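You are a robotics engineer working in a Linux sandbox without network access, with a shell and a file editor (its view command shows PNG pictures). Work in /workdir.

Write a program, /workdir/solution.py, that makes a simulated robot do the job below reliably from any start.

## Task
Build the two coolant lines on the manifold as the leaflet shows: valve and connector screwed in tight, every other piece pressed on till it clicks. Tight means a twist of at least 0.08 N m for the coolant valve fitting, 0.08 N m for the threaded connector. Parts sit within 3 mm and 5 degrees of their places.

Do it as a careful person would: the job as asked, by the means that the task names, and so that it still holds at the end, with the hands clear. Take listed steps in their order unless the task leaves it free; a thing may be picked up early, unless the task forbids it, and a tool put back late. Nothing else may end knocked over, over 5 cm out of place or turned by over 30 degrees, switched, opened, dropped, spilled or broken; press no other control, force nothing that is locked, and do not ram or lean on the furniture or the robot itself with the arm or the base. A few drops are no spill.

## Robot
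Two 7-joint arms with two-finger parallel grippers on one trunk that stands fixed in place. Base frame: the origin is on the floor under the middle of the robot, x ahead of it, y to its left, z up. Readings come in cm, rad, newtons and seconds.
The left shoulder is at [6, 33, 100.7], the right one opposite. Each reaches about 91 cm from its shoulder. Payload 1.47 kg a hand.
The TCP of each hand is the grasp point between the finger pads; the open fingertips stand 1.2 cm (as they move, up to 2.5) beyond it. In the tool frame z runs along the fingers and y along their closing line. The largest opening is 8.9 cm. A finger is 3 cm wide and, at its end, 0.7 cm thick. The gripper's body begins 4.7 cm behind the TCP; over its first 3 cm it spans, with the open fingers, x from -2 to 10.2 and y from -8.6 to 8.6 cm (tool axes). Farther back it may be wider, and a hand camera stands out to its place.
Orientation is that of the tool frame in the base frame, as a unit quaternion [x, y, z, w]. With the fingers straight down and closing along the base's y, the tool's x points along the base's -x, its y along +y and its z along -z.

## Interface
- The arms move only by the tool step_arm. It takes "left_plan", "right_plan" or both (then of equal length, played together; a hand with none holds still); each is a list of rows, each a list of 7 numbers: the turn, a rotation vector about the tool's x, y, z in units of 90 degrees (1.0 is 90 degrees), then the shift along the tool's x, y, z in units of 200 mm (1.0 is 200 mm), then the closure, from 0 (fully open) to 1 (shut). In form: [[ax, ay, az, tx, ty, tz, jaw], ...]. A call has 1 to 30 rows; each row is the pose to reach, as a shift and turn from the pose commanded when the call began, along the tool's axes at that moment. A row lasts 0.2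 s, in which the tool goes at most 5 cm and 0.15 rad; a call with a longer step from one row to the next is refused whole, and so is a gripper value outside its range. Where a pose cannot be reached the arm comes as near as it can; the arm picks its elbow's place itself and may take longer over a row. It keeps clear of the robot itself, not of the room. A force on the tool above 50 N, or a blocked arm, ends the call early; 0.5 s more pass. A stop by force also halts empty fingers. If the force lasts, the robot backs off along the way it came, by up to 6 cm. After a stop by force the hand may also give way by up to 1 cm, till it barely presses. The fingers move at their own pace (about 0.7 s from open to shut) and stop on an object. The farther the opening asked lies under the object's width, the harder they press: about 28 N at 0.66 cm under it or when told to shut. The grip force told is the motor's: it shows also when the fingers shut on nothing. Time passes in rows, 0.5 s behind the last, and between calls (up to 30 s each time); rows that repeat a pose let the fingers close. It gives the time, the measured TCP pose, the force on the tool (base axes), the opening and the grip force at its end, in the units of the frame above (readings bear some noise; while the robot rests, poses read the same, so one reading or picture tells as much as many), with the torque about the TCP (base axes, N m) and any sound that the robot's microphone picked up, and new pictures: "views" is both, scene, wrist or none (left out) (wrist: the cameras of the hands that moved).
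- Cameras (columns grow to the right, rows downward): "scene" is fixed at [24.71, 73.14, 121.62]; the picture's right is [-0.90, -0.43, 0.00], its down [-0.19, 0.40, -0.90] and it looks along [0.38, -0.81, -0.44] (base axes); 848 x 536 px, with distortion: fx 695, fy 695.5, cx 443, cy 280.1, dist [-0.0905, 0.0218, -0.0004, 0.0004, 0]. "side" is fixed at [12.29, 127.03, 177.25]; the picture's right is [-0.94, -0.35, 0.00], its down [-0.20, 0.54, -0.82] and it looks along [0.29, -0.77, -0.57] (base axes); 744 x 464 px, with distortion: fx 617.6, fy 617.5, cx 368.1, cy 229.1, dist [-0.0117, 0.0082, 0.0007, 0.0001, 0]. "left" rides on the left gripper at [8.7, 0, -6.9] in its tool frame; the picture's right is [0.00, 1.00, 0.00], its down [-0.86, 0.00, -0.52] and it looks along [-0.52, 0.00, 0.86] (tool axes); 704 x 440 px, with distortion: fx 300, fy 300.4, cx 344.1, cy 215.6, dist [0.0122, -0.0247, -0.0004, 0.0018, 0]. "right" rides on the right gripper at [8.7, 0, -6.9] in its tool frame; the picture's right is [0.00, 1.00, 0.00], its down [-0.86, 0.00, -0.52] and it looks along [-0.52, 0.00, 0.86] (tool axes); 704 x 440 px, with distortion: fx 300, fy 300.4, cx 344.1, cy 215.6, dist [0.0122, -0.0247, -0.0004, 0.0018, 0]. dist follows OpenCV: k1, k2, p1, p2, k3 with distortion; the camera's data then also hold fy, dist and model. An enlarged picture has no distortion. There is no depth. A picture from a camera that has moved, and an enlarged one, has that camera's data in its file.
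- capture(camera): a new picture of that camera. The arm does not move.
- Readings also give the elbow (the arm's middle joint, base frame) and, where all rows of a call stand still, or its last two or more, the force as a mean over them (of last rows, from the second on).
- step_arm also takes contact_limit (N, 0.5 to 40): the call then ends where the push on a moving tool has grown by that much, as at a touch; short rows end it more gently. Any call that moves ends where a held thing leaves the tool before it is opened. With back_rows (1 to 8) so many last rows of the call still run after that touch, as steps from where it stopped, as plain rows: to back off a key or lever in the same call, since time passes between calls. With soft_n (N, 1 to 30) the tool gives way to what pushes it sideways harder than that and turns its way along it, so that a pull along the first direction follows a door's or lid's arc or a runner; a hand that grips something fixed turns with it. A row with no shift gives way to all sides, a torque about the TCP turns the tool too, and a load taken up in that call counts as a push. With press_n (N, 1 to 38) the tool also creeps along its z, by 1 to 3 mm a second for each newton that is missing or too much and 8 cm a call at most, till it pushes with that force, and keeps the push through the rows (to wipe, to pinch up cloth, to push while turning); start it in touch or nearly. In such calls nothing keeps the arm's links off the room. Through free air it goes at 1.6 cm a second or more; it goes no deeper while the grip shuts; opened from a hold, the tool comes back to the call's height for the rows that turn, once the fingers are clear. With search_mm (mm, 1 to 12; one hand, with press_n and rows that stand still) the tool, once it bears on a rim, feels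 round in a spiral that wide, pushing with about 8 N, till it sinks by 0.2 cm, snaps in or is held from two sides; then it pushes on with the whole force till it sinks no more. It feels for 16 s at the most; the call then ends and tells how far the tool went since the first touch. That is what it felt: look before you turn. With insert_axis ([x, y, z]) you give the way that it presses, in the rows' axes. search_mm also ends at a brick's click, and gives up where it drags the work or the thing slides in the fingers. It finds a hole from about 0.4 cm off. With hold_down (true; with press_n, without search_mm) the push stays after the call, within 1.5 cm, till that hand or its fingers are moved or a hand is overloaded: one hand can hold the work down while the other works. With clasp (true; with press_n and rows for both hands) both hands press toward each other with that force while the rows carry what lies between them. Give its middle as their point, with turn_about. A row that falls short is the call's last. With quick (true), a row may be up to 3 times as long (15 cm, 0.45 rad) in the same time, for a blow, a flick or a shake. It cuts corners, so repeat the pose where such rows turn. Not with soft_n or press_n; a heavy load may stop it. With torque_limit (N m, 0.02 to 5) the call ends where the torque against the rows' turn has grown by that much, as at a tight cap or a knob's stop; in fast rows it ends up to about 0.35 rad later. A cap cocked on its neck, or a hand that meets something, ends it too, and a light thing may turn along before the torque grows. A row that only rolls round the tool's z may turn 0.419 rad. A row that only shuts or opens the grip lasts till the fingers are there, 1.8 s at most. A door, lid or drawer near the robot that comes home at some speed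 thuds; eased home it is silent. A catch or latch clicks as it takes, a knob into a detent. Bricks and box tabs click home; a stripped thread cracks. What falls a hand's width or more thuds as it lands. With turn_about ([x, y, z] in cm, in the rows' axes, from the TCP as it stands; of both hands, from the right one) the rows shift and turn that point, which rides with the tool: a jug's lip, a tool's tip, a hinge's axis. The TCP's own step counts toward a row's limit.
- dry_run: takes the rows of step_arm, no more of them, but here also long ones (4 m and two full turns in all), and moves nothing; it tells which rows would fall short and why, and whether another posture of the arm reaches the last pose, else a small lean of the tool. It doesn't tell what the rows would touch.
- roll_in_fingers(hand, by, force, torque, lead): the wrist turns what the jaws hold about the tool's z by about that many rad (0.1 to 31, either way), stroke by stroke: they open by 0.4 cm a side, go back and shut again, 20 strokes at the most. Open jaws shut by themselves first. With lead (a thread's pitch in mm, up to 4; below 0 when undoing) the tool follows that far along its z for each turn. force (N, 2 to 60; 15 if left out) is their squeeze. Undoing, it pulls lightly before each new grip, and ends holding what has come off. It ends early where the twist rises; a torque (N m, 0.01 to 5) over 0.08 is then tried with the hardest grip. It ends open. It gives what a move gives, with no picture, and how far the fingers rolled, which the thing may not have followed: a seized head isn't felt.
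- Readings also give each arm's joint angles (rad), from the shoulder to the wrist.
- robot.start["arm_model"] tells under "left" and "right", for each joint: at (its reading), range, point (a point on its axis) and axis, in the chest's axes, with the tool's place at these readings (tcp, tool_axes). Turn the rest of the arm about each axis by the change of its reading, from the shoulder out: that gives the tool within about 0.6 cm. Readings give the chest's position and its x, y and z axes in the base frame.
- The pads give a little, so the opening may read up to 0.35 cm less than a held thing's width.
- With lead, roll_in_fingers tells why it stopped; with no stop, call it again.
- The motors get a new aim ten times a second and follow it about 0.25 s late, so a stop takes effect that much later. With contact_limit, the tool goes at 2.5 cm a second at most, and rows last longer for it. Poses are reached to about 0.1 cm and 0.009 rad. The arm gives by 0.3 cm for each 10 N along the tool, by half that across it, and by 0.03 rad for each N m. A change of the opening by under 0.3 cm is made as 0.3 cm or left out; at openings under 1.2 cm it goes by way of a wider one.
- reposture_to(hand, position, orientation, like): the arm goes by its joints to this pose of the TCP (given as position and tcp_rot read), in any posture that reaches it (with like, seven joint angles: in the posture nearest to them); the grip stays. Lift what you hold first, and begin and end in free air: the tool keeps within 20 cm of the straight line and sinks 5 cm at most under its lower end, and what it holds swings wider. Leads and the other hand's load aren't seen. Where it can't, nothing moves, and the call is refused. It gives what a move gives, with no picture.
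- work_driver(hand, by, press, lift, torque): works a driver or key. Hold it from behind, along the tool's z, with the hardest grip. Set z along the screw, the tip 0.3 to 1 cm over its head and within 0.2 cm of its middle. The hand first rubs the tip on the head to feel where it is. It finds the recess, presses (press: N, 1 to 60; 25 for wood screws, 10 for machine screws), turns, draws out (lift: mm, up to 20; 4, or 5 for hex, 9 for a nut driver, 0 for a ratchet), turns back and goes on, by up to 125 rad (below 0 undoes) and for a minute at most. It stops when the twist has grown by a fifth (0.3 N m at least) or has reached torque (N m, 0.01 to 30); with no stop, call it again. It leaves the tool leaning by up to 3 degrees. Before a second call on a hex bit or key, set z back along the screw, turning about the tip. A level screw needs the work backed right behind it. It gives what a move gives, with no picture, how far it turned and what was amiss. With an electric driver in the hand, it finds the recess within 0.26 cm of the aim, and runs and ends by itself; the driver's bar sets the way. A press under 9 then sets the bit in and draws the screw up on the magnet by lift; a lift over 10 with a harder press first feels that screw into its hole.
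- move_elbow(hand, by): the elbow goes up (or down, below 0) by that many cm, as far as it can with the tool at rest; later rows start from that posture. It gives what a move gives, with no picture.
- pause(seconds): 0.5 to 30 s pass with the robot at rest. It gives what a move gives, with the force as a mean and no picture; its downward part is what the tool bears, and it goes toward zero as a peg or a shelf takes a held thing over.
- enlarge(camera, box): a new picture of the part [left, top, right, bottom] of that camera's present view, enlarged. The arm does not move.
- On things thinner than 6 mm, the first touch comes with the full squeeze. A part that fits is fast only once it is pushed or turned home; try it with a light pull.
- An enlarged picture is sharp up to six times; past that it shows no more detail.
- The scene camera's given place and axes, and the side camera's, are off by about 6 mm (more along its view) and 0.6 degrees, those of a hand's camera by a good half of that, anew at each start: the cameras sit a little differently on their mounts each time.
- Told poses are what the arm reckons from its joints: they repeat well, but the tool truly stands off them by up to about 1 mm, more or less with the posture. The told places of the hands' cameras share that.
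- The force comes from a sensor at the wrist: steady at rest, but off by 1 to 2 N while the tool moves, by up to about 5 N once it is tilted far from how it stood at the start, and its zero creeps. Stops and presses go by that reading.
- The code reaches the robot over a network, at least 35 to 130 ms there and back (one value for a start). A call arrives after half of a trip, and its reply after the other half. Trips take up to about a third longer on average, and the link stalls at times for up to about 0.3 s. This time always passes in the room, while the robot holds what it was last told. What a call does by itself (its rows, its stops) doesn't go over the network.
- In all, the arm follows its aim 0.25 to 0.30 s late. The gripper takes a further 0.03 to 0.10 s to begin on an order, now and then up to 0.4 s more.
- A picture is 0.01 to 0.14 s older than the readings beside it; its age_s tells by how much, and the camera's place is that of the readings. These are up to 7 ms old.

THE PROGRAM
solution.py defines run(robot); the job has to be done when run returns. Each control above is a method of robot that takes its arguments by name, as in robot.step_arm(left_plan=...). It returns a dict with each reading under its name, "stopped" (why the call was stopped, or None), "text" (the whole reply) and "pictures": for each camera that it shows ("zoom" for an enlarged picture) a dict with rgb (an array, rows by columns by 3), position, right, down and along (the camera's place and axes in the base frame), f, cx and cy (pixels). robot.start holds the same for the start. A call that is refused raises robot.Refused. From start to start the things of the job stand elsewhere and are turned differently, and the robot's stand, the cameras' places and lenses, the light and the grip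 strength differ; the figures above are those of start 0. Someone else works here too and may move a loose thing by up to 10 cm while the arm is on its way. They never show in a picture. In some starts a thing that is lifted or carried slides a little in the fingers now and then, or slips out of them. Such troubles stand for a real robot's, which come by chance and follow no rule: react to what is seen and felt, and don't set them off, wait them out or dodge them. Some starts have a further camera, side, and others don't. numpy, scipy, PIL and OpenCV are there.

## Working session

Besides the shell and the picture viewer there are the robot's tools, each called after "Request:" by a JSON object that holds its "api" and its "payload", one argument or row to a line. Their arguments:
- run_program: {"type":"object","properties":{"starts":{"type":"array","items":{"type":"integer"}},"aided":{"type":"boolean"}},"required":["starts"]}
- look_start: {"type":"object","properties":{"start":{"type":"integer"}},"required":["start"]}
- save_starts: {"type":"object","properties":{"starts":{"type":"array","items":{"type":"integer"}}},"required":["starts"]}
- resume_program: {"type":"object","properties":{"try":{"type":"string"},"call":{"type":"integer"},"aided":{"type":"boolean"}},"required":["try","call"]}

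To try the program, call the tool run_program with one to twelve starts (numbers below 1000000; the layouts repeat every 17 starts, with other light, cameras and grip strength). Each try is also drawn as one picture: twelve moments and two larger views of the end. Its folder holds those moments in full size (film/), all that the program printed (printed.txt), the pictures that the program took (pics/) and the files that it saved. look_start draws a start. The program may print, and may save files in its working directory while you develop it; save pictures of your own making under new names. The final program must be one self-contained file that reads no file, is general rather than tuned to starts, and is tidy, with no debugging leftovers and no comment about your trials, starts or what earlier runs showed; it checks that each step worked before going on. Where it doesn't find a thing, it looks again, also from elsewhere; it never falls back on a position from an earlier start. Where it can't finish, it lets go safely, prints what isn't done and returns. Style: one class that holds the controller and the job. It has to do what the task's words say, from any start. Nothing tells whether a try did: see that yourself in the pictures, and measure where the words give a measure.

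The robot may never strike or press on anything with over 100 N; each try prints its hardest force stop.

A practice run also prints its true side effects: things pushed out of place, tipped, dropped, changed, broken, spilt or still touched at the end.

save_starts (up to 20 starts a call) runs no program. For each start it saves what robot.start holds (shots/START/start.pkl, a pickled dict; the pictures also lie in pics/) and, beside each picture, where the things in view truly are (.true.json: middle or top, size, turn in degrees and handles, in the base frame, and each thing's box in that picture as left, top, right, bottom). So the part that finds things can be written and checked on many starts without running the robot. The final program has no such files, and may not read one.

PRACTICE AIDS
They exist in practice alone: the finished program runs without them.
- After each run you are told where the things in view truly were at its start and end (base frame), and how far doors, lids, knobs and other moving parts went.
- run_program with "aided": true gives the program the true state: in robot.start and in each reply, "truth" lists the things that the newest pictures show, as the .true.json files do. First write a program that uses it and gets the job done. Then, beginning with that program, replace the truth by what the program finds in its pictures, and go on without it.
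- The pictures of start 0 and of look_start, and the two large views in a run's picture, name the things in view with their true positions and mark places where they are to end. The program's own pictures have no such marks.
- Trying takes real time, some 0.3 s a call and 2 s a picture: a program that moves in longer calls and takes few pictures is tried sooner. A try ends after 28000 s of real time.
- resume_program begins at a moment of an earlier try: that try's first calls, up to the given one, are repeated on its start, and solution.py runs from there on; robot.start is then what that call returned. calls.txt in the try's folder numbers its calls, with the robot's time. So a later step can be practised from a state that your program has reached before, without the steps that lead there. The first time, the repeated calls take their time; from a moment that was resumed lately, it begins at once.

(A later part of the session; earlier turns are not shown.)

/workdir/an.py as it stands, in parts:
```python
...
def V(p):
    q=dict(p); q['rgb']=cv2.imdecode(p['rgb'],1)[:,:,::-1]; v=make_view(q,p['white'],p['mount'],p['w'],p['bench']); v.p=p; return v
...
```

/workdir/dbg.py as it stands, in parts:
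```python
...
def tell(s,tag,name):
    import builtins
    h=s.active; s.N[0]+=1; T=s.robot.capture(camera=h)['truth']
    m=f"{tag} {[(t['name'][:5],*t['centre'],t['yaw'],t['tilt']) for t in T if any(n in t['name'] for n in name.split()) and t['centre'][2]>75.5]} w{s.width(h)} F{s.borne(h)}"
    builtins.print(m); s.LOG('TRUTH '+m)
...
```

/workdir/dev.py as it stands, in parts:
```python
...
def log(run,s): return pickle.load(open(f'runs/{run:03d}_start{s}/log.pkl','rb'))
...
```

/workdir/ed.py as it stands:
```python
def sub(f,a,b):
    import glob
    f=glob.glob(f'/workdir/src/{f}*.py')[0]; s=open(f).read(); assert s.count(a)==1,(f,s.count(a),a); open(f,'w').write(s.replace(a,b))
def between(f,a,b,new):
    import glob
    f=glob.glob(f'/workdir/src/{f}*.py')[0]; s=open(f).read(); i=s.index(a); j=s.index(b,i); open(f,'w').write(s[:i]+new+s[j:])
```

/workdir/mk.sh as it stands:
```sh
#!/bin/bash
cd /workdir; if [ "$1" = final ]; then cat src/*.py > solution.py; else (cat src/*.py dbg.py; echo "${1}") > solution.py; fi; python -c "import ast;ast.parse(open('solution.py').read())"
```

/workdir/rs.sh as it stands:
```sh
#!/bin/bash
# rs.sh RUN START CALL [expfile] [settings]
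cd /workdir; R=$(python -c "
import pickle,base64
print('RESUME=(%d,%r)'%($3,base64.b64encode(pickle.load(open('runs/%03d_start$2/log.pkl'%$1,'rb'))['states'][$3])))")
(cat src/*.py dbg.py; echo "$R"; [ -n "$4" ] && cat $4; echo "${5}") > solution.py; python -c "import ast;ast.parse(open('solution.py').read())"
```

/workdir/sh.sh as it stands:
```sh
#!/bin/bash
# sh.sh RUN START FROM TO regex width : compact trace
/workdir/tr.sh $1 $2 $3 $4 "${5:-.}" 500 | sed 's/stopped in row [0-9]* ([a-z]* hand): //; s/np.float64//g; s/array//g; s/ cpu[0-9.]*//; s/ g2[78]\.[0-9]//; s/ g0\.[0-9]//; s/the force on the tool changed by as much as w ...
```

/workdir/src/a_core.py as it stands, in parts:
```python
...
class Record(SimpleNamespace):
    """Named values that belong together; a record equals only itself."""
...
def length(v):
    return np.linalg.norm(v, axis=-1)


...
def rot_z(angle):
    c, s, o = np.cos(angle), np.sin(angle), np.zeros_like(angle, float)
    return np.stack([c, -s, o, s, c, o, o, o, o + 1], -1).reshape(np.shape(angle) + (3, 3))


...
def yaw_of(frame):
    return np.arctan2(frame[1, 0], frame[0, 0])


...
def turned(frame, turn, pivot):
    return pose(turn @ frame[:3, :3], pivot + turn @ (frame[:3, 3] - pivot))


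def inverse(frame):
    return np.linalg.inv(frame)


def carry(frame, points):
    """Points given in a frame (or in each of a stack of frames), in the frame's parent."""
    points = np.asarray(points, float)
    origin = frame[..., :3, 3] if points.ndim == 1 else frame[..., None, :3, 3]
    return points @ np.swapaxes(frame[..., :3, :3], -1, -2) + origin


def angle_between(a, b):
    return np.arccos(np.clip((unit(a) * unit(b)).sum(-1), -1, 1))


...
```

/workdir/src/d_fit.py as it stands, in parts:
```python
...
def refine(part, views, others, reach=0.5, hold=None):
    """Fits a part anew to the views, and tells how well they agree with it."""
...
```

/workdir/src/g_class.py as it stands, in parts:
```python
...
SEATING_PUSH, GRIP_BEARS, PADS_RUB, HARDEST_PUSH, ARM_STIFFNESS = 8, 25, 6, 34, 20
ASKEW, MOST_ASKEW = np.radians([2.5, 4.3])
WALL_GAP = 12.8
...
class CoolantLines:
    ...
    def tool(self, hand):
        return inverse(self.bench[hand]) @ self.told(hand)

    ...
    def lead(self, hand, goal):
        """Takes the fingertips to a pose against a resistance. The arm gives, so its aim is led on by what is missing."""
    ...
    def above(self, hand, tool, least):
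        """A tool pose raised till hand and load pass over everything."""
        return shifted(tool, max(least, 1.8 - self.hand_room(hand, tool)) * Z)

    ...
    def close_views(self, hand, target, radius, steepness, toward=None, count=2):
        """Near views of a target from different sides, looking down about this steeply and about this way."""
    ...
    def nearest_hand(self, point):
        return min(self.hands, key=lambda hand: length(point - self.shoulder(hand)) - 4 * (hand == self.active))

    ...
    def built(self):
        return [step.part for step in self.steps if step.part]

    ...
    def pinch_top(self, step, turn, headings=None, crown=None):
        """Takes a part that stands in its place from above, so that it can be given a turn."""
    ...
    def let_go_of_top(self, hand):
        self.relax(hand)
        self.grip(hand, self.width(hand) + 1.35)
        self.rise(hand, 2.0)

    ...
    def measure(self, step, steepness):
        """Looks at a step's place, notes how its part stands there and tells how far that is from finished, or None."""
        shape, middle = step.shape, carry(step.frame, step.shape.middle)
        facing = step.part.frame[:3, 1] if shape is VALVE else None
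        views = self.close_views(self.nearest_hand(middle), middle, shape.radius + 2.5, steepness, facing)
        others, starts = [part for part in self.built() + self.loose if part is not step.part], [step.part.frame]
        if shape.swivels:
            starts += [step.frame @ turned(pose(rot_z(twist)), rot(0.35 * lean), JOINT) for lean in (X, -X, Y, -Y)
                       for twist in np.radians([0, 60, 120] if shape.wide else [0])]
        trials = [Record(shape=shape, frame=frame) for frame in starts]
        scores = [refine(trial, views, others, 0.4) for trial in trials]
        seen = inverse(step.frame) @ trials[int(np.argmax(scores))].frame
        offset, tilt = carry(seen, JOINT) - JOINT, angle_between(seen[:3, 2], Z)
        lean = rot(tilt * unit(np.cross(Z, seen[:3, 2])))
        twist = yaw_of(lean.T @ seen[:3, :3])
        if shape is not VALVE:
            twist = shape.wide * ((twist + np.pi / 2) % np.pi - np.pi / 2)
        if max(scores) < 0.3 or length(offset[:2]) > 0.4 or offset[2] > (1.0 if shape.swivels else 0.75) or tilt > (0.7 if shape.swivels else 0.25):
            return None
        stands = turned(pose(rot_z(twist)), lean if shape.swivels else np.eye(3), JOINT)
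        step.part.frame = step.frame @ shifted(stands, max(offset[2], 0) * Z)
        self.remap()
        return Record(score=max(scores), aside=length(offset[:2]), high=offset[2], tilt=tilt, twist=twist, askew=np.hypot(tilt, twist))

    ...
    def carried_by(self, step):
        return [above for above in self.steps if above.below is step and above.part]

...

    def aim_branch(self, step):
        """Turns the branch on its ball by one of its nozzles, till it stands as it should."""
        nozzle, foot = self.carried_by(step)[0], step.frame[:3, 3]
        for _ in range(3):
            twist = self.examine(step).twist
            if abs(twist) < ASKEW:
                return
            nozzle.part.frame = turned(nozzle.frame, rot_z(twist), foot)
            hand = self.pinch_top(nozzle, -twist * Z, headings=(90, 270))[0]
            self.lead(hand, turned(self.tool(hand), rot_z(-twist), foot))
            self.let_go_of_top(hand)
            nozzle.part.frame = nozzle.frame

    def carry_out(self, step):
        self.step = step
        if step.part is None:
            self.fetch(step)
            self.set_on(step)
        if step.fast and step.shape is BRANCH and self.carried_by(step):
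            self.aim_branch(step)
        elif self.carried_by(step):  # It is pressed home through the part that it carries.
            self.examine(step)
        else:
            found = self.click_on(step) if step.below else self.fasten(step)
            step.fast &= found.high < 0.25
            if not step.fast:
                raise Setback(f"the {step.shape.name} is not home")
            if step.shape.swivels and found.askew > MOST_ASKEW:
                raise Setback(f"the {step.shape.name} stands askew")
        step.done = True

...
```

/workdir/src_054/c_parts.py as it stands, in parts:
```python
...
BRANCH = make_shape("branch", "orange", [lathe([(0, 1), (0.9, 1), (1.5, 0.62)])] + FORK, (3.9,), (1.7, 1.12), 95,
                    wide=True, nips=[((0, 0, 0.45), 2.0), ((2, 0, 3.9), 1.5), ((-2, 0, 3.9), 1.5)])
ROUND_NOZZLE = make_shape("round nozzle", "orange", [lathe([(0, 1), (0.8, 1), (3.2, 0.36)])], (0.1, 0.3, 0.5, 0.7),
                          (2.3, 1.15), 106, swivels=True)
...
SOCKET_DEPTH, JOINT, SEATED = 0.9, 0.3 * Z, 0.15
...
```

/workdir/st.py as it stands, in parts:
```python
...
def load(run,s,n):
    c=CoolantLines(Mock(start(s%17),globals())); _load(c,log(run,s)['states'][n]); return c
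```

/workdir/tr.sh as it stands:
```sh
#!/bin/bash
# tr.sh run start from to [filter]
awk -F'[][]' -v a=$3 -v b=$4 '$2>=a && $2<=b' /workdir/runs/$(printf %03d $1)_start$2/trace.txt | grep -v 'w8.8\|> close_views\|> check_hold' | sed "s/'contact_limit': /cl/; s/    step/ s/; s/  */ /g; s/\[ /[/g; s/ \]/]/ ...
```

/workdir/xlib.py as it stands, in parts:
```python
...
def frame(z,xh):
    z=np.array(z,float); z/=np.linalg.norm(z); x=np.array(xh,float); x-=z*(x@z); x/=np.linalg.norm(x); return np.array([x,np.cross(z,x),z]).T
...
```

```bash
cd /workdir && ./sh.sh 54 13 685 712 . 150 | grep -v "go r\|go l\|elbow" | sed 's/ n[0-9]* q.*//'; ./sh.sh 54 8 1086 1112 . 150 | grep -v "go r\|go l\|elbow"| sed 's/ n[0-9]* q.*//'
```

```text
[689] s r {cl8} p[-2.2 -1.75 16.37] F[0. 0. 0.] Tz-0.03 w1.96 aim-p[0.01 -0.02 0.07]
[690] < check_hold axis[0.99 0. 0.16] x[-0.01 -1. 0.08] foot[-1.88 0. 1.92]
[691] s r {cl8} p[-2.19 -1.78 15.82] F[-0. -0.1 0.2] Tz-0.02 w1.96 aim-p[-0. 0.01 -0.08]
[692] s r {cl8} p[-2.19 -1.78 15.25] F[-0.2 -0.3 0.3] Tz0.0 w1.96 aim-p[-0. 0.01 -0.01]
[693] s r {cl4} p[-2.07 -1.73 14.76] F[1. -0.3 0.9] Tz0.03 w1.96 TOUCH aim-p[0. 0. 0.]
[694] s r p[-2.07 -1.73 14.75] F[0.5 0.4 3.] Tz0.0 w1.96 aim-p[0.05 -0. -0.12]
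[695] s r p[-2.05 -1.71 14.74] F[0.1 0.3 4.7] Tz-0.01 w1.96 aim-p[0.06 0.01 -0.24]
[696] s r p[-2.03 -1.69 14.72] F[-0.8 -0.1 5.9] Tz-0.03 w1.96 aim-p[0.05 0.01 -0.35]
[697] s r p[-2.05 -1.68 14.68] F[-1.4 -0.4 8.7] Tz-0.01 w1.96 aim-p[0.04 0.01 -0.44]
[698] s r p[-2.07 -1.7 14.65] F[0. 0.4 7.] Tz0.01 w1.96 aim-p[0.06 0.03 -0.41]
[699] s r p[-2.05 -1.68 14.64] F[-1.7 -0.5 8.6] Tz0.02 w1.96 aim-p[0.05 0.04 -0.53]
[700] s r p[-2.03 -1.68 14.6] F[-0.3 0.4 8.8] Tz0.01 w1.96 aim-p[0.03 0.04 -0.49]
[701] s r p[-2.01 -1.65 14.58] F[-1.7 -0.5 10.4] Tz0.01 w1.96 aim-p[0.01 0.04 -0.6]
[702] s r p[-2.03 -1.65 14.57] F[-0.8 -0.2 11.6] Tz0.04 w1.96 aim-p[-0.03 0.03 -0.72]
[703] s r p[-2.04 -1.65 14.55] F[-1.1 0. 13.] Tz0.02 w1.96 aim-p[-0.05 0.03 -0.83]
[704] s r p[-2.04 -1.65 14.5] F[-1.2 -0.2 14.4] Tz0.05 w1.96 aim-p[-0.08 0.04 -0.91]
[705] s r p[-2.08 -1.64 14.47] F[0.7 -0. 15.6] Tz0.01 w1.96 aim-p[-0.08 0.04 -1.01]
[706] s r p[-2.05 -1.63 14.46] F[-1.2 0.1 17.] Tz0.02 w1.96 aim-p[-0.08 0.04 -1.13]
[707] s r p[-2.08 -1.62 14.42] F[0.2 -0.3 18.2] Tz0.02 w1.96 aim-p[-0.09 0.05 -1.22]
[708] s r p[-2.08 -1.63 14.09] F[-0.3 -1. 16.] Tz0.0 w1.96 heard: snap heard: snap aim-p[-0.07 0.06 -1.02]
[709] s r p[-2.11 -1.69 14.16] F[2.1 -0. 1.2] Tz0.11 w1.96 aim-p[0.03 0.06 -0.07]
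[710] s r p[-2.25 -1.64 14.11] F[-0.1 -0.3 0.2] Tz0.0 w2.89 aim-p[0.14 -0.05 0.05]
[711] s r {cl8} p[-2.32 -1.6 18.71] F[0.1 -0.3 -0.1] Tz0.0 w2.89 aim-p[0.07 -0.04 0.08]
[711] > examine round nozzle
[1088] s r {cl8} p[-2.22 -1.86 16.49] F[-1. 1.7 -2.1] Tz-0.27 w1.99 aim-p[0.01 0.02 0.04]
[1089] < check_hold axis[0.99 0. 0.11] x[-0.06 -0.81 0.59] foot[-1.85 -0. 2.04]
[1090] s r {cl8} p[-2.22 -1.83 15.87] F[-1.1 1.8 -2.] Tz-0.29 w1.99 aim-p[0.01 -0.01 -0.04]
[1091] s r {cl8} p[-2.13 -1.83 15.35] F[-0.8 1.5 -2.] Tz-0.25 w1.99 aim-p[-0.08 -0.01 -0.02]
[1092] s r {cl4} p[-2.12 -1.89 14.64] F[1.5 2.5 -1.1] Tz-0.27 w1.99 TOUCH aim-p[0. 0. 0.]
[1093] s r p[-2.11 -1.85 14.63] F[1. 1. 0.8] Tz-0.29 w1.99 aim-p[0.08 0. -0.12]
[1094] s r p[-2.05 -1.84 14.59] F[-1.2 1.2 3.8] Tz-0.27 w1.99 aim-p[0.09 -0.03 -0.21]
[1095] s r p[-2.04 -1.84 14.56] F[-1.7 1.3 5.5] Tz-0.28 w1.99 aim-p[0.07 -0.04 -0.31]
[1096] s r p[-2.06 -1.85 14.52] F[-0.7 1.9 6.8] Tz-0.25 w1.99 aim-p[0.05 -0.04 -0.4]
[1097] s r p[-2.04 -1.85 14.49] F[-1.6 1.3 5.8] Tz-0.26 w1.99 aim-p[0.03 -0.04 -0.37]
[1098] s r p[-2.06 -1.86 14.48] F[-0.7 2.2 6.8] Tz-0.28 w1.99 aim-p[0.02 -0.04 -0.49]
[1099] s r p[-2.06 -1.83 14.41] F[-1.4 1.5 6.9] Tz-0.27 w1.99 aim-p[0.02 -0.07 -0.42]
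[1100] s r p[-2.08 -1.83 14.4] F[-0.8 1.8 8.2] Tz-0.25 w1.99 aim-p[0.02 -0.07 -0.54]
[1101] s r p[-2.09 -1.83 14.38] F[-0.7 1.8 9.4] Tz-0.25 w1.99 aim-p[0.03 -0.06 -0.65]
[1102] s r p[-2.08 -1.82 14.37] F[-1.1 1.6 10.7] Tz-0.26 w1.99 aim-p[0.02 -0.05 -0.77]
[1103] s r p[-2.05 -1.79 14.3] F[-1.8 1.2 13.1] Tz-0.29 w1.99 aim-p[-0.02 -0.08 -0.83]
[1104] s r p[-2.05 -1.78 14.29] F[-1.9 1. 13.4] Tz-0.26 w1.99 aim-p[-0.06 -0.1 -0.95]
[1105] s r p[-2.08 -1.79 14.26] F[-0.9 1.7 14.5] Tz-0.26 w1.99 aim-p[-0.08 -0.11 -1.05]
[1106] s r p[-2.1 -1.82 14.24] F[-0.7 1.7 15.9] Tz-0.25 w1.99 aim-p[-0.06 -0.07 -1.16]
[1107] s r p[-2.1 -1.8 13.95] F[-0. 1.8 14.] Tz-0.25 w1.99 heard: snap heard: snap aim-p[-0.06 -0.09 -1.]
[1108] s r p[-2.12 -1.83 13.97] F[2.1 0.5 0.2] Tz-0.25 w1.99 aim-p[0.02 0.03 -0.02]
[1109] s r p[-2.09 -1.83 13.99] F[0.2 1. -1.1] Tz-0.27 w1.99 aim-p[0.14 -0.02 0.07]
[1110] s r p[-2.09 -1.84 13.99] F[-0.9 1.6 -1.9] Tz-0.27 w2.88 aim-p[-0. 0.01 0.]
[1111] s r {cl8} p[-2.09 -1.92 18.83] F[-0.9 1.6 -2.1] Tz-0.27 w2.88 aim-p[-0. 0.08 0.02]
[1111] > examine round nozzle
```

```bash
cd /workdir && cat st.py | head -60; python an.py 57 13; python - <<'E'
from st import *
c=load(57,13,905)
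P=[p for p in log(57,13)['pics'] if 905<p['n']<920]
st=c.steps[3]
for k in (0,2):
    views=[V(p) for p in P[k:k+2]]
    t=Record(shape=BRANCH,frame=st.part.frame)
    s=refine(t,views,[p for p in c.built() if p is not st.part],0.4); seen=inverse(st.frame)@t.frame
    print(s,seen[:3,3],np.degrees(yaw_of(seen[:3,:3])),np.degrees(angle_between(seen[:3,2],Z)))
E
```

```text
from an import *
exec(open('dbg.py').read())
def load(run,s,n):
    c=CoolantLines(Mock(start(s%17),globals())); _load(c,log(run,s)['states'][n]); return c
0:c901:close_ 1:c905:close_ 2:c908:close_ 3:c911:close_ 4:c915:close_ 5:c919:close_ 6:c924:survey 7:c925:survey 8:c929:survey 9:c930:survey 10:c933:survey 11:c934:survey 12:c938:survey 13:c939:survey 14:c943:survey 15:c944:survey 16:c951:survey 17:c952:survey 18:c956:survey 19:c957:survey 20:c960:survey 21:c961:survey 22:c964:survey 23:c965:survey 24:c969:survey 25:c970:survey 26:c973:survey 27:c974:survey 28:c977:survey 29:c978:survey 30:c981:survey 31:c982:survey 32:c988:survey 33:c989:survey 34:c993:survey 35:c994:survey 36:c998:survey 37:c999:survey 38:c1002:survey 39:c1003:survey 40:c1006:survey 41:c1007:survey 42:c1012:survey 43:c1013:survey 44:c1016:survey 45:c1017:survey 46:c1020:survey 47:c1021:survey 48:c1025:survey 49:c1026:survey 50:c1029:survey 51:c1030:survey 52:c1037:survey 53:c1038:survey 54:c1042:survey 55:c1043:survey 56:c1046:survey 57:c1047:survey 58:c1050:survey 59:c1051:survey
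0.29498879343534556 [-0.014 -0.013  0.202] 11.581051375833283 3.6416666719675024
0.18767934000253372 [-0.201  0.046  0.388] 5.738503562619514 4.2739978635339
```

```bash
cd /workdir && python an.py 57 13 '[2,3,4,5]' 2 600
```

```text
(no output)
```

View /workdir/v/a.png

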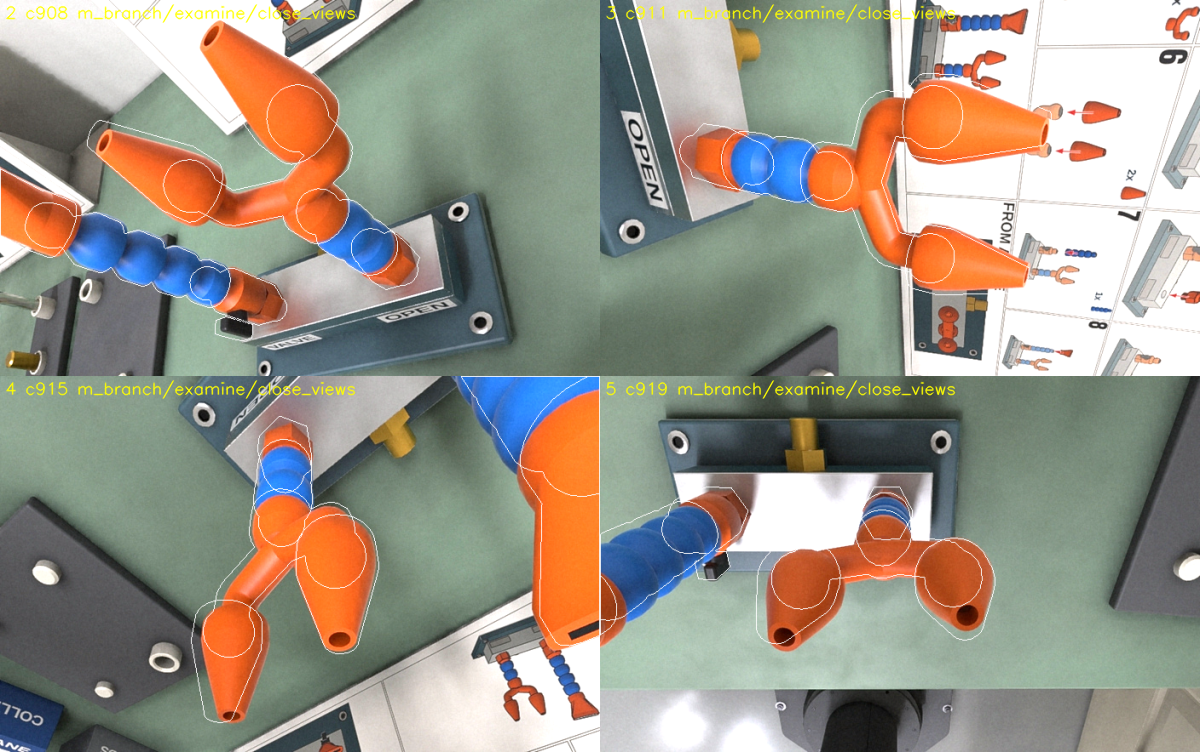

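```bash
cd /workdir && cat > u14.py <<'E'
from st import *
def tw(c,views):
    st=c.steps[3]; nz=[Record(shape=ROUND_NOZZLE,frame=a.frame) for a in c.carried_by(st)]; sc=[]
    rest=[p for p in c.built() if p.shape is not ROUND_NOZZLE]
    for _ in range(1):
        for n in nz: sc.append(refine(n,views,rest+[o for o in nz if o is not n],0.4))
    span=carry(nz[1].frame,JOINT)-carry(nz[0].frame,JOINT)
    return round(np.degrees(np.arctan2(-span[0],span[1])),1),np.round(sc,2).tolist()
for r,s in ((57,13),(54,13),(54,8),(54,11),(54,12),(54,14),(54,15),(54,16),(53,4),(53,6),(56,1)):
    L=log(r,s); n=max(L['states']) if r!=57 else 905; c=load(r,s,n)
    P=[p for p in L['pics'] if 'close_views' in p['tag']][-6:]
    if r==57: P=P[2:]
    tr=[t['yaw'] for t in P[-1]['truth'] if 'branch' in t['name']]
    print(r,s,tr,[tw(c,[V(p) for p in P[k:k+2]]) for k in (0,2)])
E
python u14.py
```

```text
57 13 [94.0] [(np.float64(4.1), [0.65, 0.64]), (np.float64(2.9), [0.54, 0.51])]
54 13 [93.0] [(np.float64(3.2), [0.57, 0.57]), (np.float64(2.8), [0.62, 0.6])]
54 8 [93.0] [(np.float64(3.1), [0.74, 0.77]), (np.float64(2.9), [0.71, 0.72])]
54 11 [90.0] [(np.float64(0.6), [0.75, 0.79]), (np.float64(0.4), [0.74, 0.72])]
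54 12 [91.0] [(np.float64(0.8), [0.76, 0.78]), (np.float64(0.8), [0.76, 0.78])]
54 14 [90.0] [(np.float64(-0.3), [0.72, 0.68]), (np.float64(-0.4), [0.78, 0.76])]
54 15 [90.0] [(np.float64(-0.3), [0.71, 0.7]), (np.float64(-0.3), [0.77, 0.74])]
54 16 [90.0] [(np.float64(-0.2), [0.75, 0.77]), (np.float64(0.0), [0.75, 0.73])]
53 4 [45.0] [(np.float64(-0.6), [0.77, 0.85]), (np.float64(-0.7), [0.84, 0.72])]
53 6 [46.0] [(np.float64(0.9), [0.77, 0.73]), (np.float64(0.6), [0.83, 0.72])]
56 1 [90.0] [(np.float64(-0.4), [0.77, 0.76]), (np.float64(-0.4), [0.81, 0.77])]
```

```bash
cd /workdir && cat > e21.py <<'E'
from ed import *
between('g','    def aim_branch(self, step):','    def carry_out(self, step):','''    def branch_twist(self, step):
        """How far the branch is turned, told from where its nozzles stand, as they hide its balls."""
        middle = carry(step.frame, step.shape.height * Z)
        views = self.close_views(self.nearest_hand(middle), middle, 6.5, 0.7)
        nozzles = [Record(shape=above.shape, frame=above.frame) for above in self.carried_by(step)]
        others = [part for part in self.built() if part.shape is not ROUND_NOZZLE]
        if len(nozzles) < 2 or min(refine(one, views, others + [other], 0.4) for one, other in (nozzles, nozzles[::-1])) < 0.4:
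            return 0.0
        span = carry(nozzles[1].frame, JOINT) - carry(nozzles[0].frame, JOINT)
        return np.arctan2(-span[0], span[1])

    def aim_branch(self, step):
        """Turns the branch on its ball by the foot of a nozzle, till it stands as it should. It springs back a little."""
        nozzle, foot = self.carried_by(step)[0], step.frame[:3, 3]
        for _ in range(3):
            twist = self.branch_twist(step)
            if abs(twist) < MOST_ASKEW - 0.015:
                return
            turn = -twist - np.copysign(BRANCH_SPRING, twist)
            nozzle.part.frame = turned(nozzle.frame, rot_z(twist), foot)
            hand = self.pinch_top(nozzle, turn * Z, headings=(0, 180), crown=(0.3, 2.0))[0]
            self.lead(hand, turned(self.tool(hand), rot_z(turn), foot))
            self.let_go_of_top(hand)
            nozzle.part.frame = nozzle.frame

''')
sub('g','''ASKEW, MOST_ASKEW = np.radians([2.5, 4.3])''','''ASKEW, MOST_ASKEW, BRANCH_SPRING = np.radians([2.5, 4.3, 3.0])''')
E
python e21.py; sed -n '/def aim_branch/,/def work_up_to/p' src/g_class.py | tail -25; cat > x2.py <<'E'
def EXP(s,robot):
    st=s.steps[3]; nz=s.steps[4]; foot=st.frame[:3,3]
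    tell(s,'before','branch round')
    for turn in (-0.1,-0.15,0.2,0.1):
        tw=s.branch_twist(st); print('twist',np.degrees(tw))
        nz.part.frame = turned(nz.frame, rot_z(tw), foot)
        hand = s.pinch_top(nz, turn * Z, headings=(0, 180),crown=(0.3,2.0))[0]
        tell(s,'gripped','branch round')
        s.lead(hand, turned(s.tool(hand), rot_z(turn), foot))
        tell(s,f'led {np.degrees(turn):.1f}','branch round')
        s.let_go_of_top(hand)
        tell(s,'let go','branch round')
    s.aim_branch(st)
    tell(s,'aimed','branch round')
E
./rs.sh 54 13 877 x2.py 'TRIES=4'
```

```text
            nozzle.part.frame = turned(nozzle.frame, rot_z(twist), foot)
            hand = self.pinch_top(nozzle, turn * Z, headings=(0, 180), crown=(0.3, 2.0))[0]
            self.lead(hand, turned(self.tool(hand), rot_z(turn), foot))
            self.let_go_of_top(hand)
            nozzle.part.frame = nozzle.frame

    def carry_out(self, step):
        self.step = step
        if step.part is None:
            self.fetch(step)
            self.set_on(step)
        if step.fast and step.shape is BRANCH and self.carried_by(step):
            self.aim_branch(step)
        elif self.carried_by(step):  # It is pressed home through the part that it carries.
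            self.examine(step)
        else:
            found = self.click_on(step) if step.below else self.fasten(step)
            step.fast &= found.high < 0.25
            if not step.fast:
                raise Setback(f"the {step.shape.name} is not home")
            if step.shape.swivels and found.askew > MOST_ASKEW:
                raise Setback(f"the {step.shape.name} stands askew")
        step.done = True

    def work_up_to(self, step):
```

Request:
{"api": "resume_program", "payload": {
  "try": "054_start13",
  "call": 877,
  "aided": true
}}

```text
start 13: the program ran to its end; ended at 1955 s after 127 calls; force stops 0; side effects: none; picture: runs/058_start13/film.png
truly, at the start (base frame, cm): coolant valve fitting middle [74.1, 16.3, 73.3], turned -68.0 degrees; threaded connector middle [73.9, -24.9, 73.0], turned 0.0 degrees; short hose piece middle [65.1, 10.6, 73.4], turned -155.0 degrees; two-way branch middle [61.7, 19.0, 73.9], turned 108.0 degrees; round nozzle middle [59.8, 4.2, 72.8], turned 155.0 degrees; round nozzle middle [63.5, -17.0, 72.8], turned -121.0 degrees; long hose piece middle [53.4, -37.3, 73.0], turned 87.0 degrees; flat nozzle middle [71.0, -18.8, 72.8], turned 137.0 degrees; knurled chuck nut middle [58.2, 31.7, 74.3], turned -90.0 degrees; hose board middle [65.2, 19.0, 73.0], turned -93.0 degrees; depth stop middle [64.8, 31.7, 74.5], turned -90.0 degrees; chuck parts board middle [64.0, 31.7, 73.2], turned -90.0 degrees; long steel blank middle [70.6, 31.7, 77.2], turned -90.0 degrees; hose board middle [63.0, -28.5, 73.0], turned -95.0 degrees; spares box middle [62.0, -42.8, 74.2], turned 4.0 degrees
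truly, at the end (base frame, cm): coolant valve fitting middle [61.5, -1.2, 77.4], turned -91.0 degrees; threaded connector middle [62.0, -8.4, 76.5], turned -113.0 degrees; short hose piece middle [62.0, -8.4, 79.6], turned -131.0 degrees; two-way branch middle [62.0, -8.4, 83.1], turned 93.0 degrees; round nozzle middle [62.1, -10.4, 86.0], turned -109.0 degrees; round nozzle middle [61.9, -6.4, 86.0], turned 170.0 degrees; long hose piece middle [62.0, -1.2, 83.1], turned -178.0 degrees; flat nozzle middle [62.0, -1.2, 87.8], turned 90.0 degrees; hose board middle [63.0, -28.5, 73.0], turned -95.0 degrees; coolant line leaflet middle [86.5, -14.9, 86.7], turned -86.0 degrees; hose board middle [65.2, 19.0, 73.0], turned -93.0 degrees; knurled chuck nut middle [58.2, 31.7, 74.3], turned -90.0 degrees; spares box middle [62.0, -42.8, 74.2], turned 4.0 degrees; depth stop middle [64.8, 31.7, 74.5], turned -90.0 degrees; chuck parts board middle [64.0, 31.7, 73.2], turned -90.0 degrees; spares box middle [75.0, -43.3, 74.2], turned -2.0 degrees
before [('two-w', 62.0, -8.4, 83.1, 93.0, 0), ('round', 62.1, -10.4, 86.0, -97.0, 1), ('round', 61.9, -6.4, 86.0, 169.0, 1)] w8.87 F[ 0.1   0.3   0.2  -0.05  0.    0.01]
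[886] twist 2.8445209134372593
gripped [('two-w', 62.0, -8.4, 83.1, 93.0, 0), ('round', 62.2, -10.4, 86.0, -97.0, 2), ('round', 61.9, -6.4, 86.0, 170.0, 1)] w1.99 F[-1.   -0.3   0.    0.02 -0.07 -0.01]
led -5.7 [('two-w', 61.9, -8.4, 83.1, 91.0, 1), ('round', 62.0, -10.4, 86.0, -103.0, 1), ('round', 61.8, -6.4, 86.0, 168.0, 2)] w1.99 F[ 5.5   0.19 -0.1  -0.   -0.16  0.02]
let go [('two-w', 62.0, -8.4, 83.1, 91.0, 0), ('round', 62.1, -10.4, 86.0, -102.0, 1), ('round', 61.9, -6.4, 86.0, 168.0, 2)] w3.33 F[0. 0. 0. 0. 0. 0.]
[909] twist 1.3746601903195204
gripped [('two-w', 62.0, -8.4, 83.1, 91.0, 0), ('round', 62.1, -10.4, 86.0, -102.0, 2), ('round', 61.9, -6.4, 86.0, 168.0, 1)] w1.99 F[-0.1  -0.2  -0.2   0.01 -0.02  0.  ]
led -8.6 [('two-w', 61.9, -8.4, 83.1, 90.0, 1), ('round', 61.8, -10.4, 86.0, -111.0, 1), ('round', 61.8, -6.4, 86.0, 166.0, 3)] w1.99 F[10.4   1.29 -0.4  -0.02 -0.3   0.04]
let go [('two-w', 62.0, -8.4, 83.1, 90.0, 0), ('round', 62.0, -10.4, 86.0, -111.0, 2), ('round', 62.0, -6.4, 86.0, 167.0, 2)] w3.33 F[0. 0. 0. 0. 0. 0.]
[933] twist 0.3329278959787003
gripped [('two-w', 62.0, -8.4, 83.1, 90.0, 0), ('round', 62.1, -10.4, 86.0, -111.0, 2), ('round', 62.0, -6.4, 86.0, 167.0, 1)] w1.99 F[-0.2   0.2  -0.3  -0.03 -0.04 -0.02]
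led 11.5 [('two-w', 62.0, -8.4, 83.1, 100.0, 0), ('round', 62.4, -10.4, 86.0, -99.0, 2), ('round', 61.7, -6.4, 86.0, 176.0, 1)] w1.99 F[-2.8   0.3   0.5  -0.01  0.05 -0.07]
let go [('two-w', 62.0, -8.4, 83.1, 99.0, 0), ('round', 62.3, -10.4, 86.0, -99.0, 1), ('round', 61.6, -6.4, 86.0, 176.0, 2)] w3.33 F[0. 0. 0. 0. 0. 0.]
[954] twist 7.946208410271829
gripped [('two-w', 62.0, -8.4, 83.1, 99.0, 0), ('round', 62.3, -10.4, 86.0, -99.0, 1), ('round', 61.6, -6.4, 86.0, 176.0, 2)] w1.99 F[0.   0.   0.3  0.   0.02 0.  ]
led 5.7 [('two-w', 62.0, -8.4, 83.1, 104.0, 0), ('round', 62.5, -10.3, 86.0, -94.0, 1), ('round', 61.5, -6.5, 86.0, -179.0, 1)] w1.99 F[-0.5   1.   -0.4   0.02  0.04 -0.07]
let go [('two-w', 62.0, -8.4, 83.1, 104.0, 0), ('round', 62.5, -10.3, 86.0, -94.0, 1), ('round', 61.5, -6.5, 86.0, -180.0, 1)] w3.33 F[0. 0. 0. 0. 0. 0.]
aimed [('two-w', 62.0, -8.4, 83.1, 93.0, 0), ('round', 62.1, -10.4, 86.0, -109.0, 1), ('round', 61.9, -6.4, 86.0, 170.0, 1)] w8.87 F[-0.1  -0.3  -0.3   0.03 -0.05 -0.01]
calls 1004 clock 1954 cpu 5
```

```bash
cd /workdir && cat > e22.py <<'E'
from ed import *
sub('g','''ASKEW, MOST_ASKEW, BRANCH_SPRING = np.radians([2.5, 4.3, 3.0])''','''ASKEW, MOST_ASKEW, BRANCH_ASKEW, BRANCH_SPRING = np.radians([2.5, 4.3, 3.5, 2.0])''')
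sub('g','abs(twist) < MOST_ASKEW - 0.015','abs(twist) < BRANCH_ASKEW')
sub('g','''        if max(scores) < 0.3 or length(offset[:2]) > 0.4 or offset[2] > (1.0 if shape.swivels else 0.75) or tilt > (0.7 if shape.swivels else 0.25):
            return None
''','''        highest, most_tilt = (1.0, 0.7) if shape.swivels else (0.75, 0.25)
        unseen = max(scores) < (0.15 if self.carried_by(step) else 0.3)
        if unseen or length(offset[:2]) > 0.4 or offset[2] > highest or tilt > most_tilt:
            return None
''')
E
python e22.py; ./mk.sh 'TRIES=5'; cp -r src src_058
```

```text
(no output)
```

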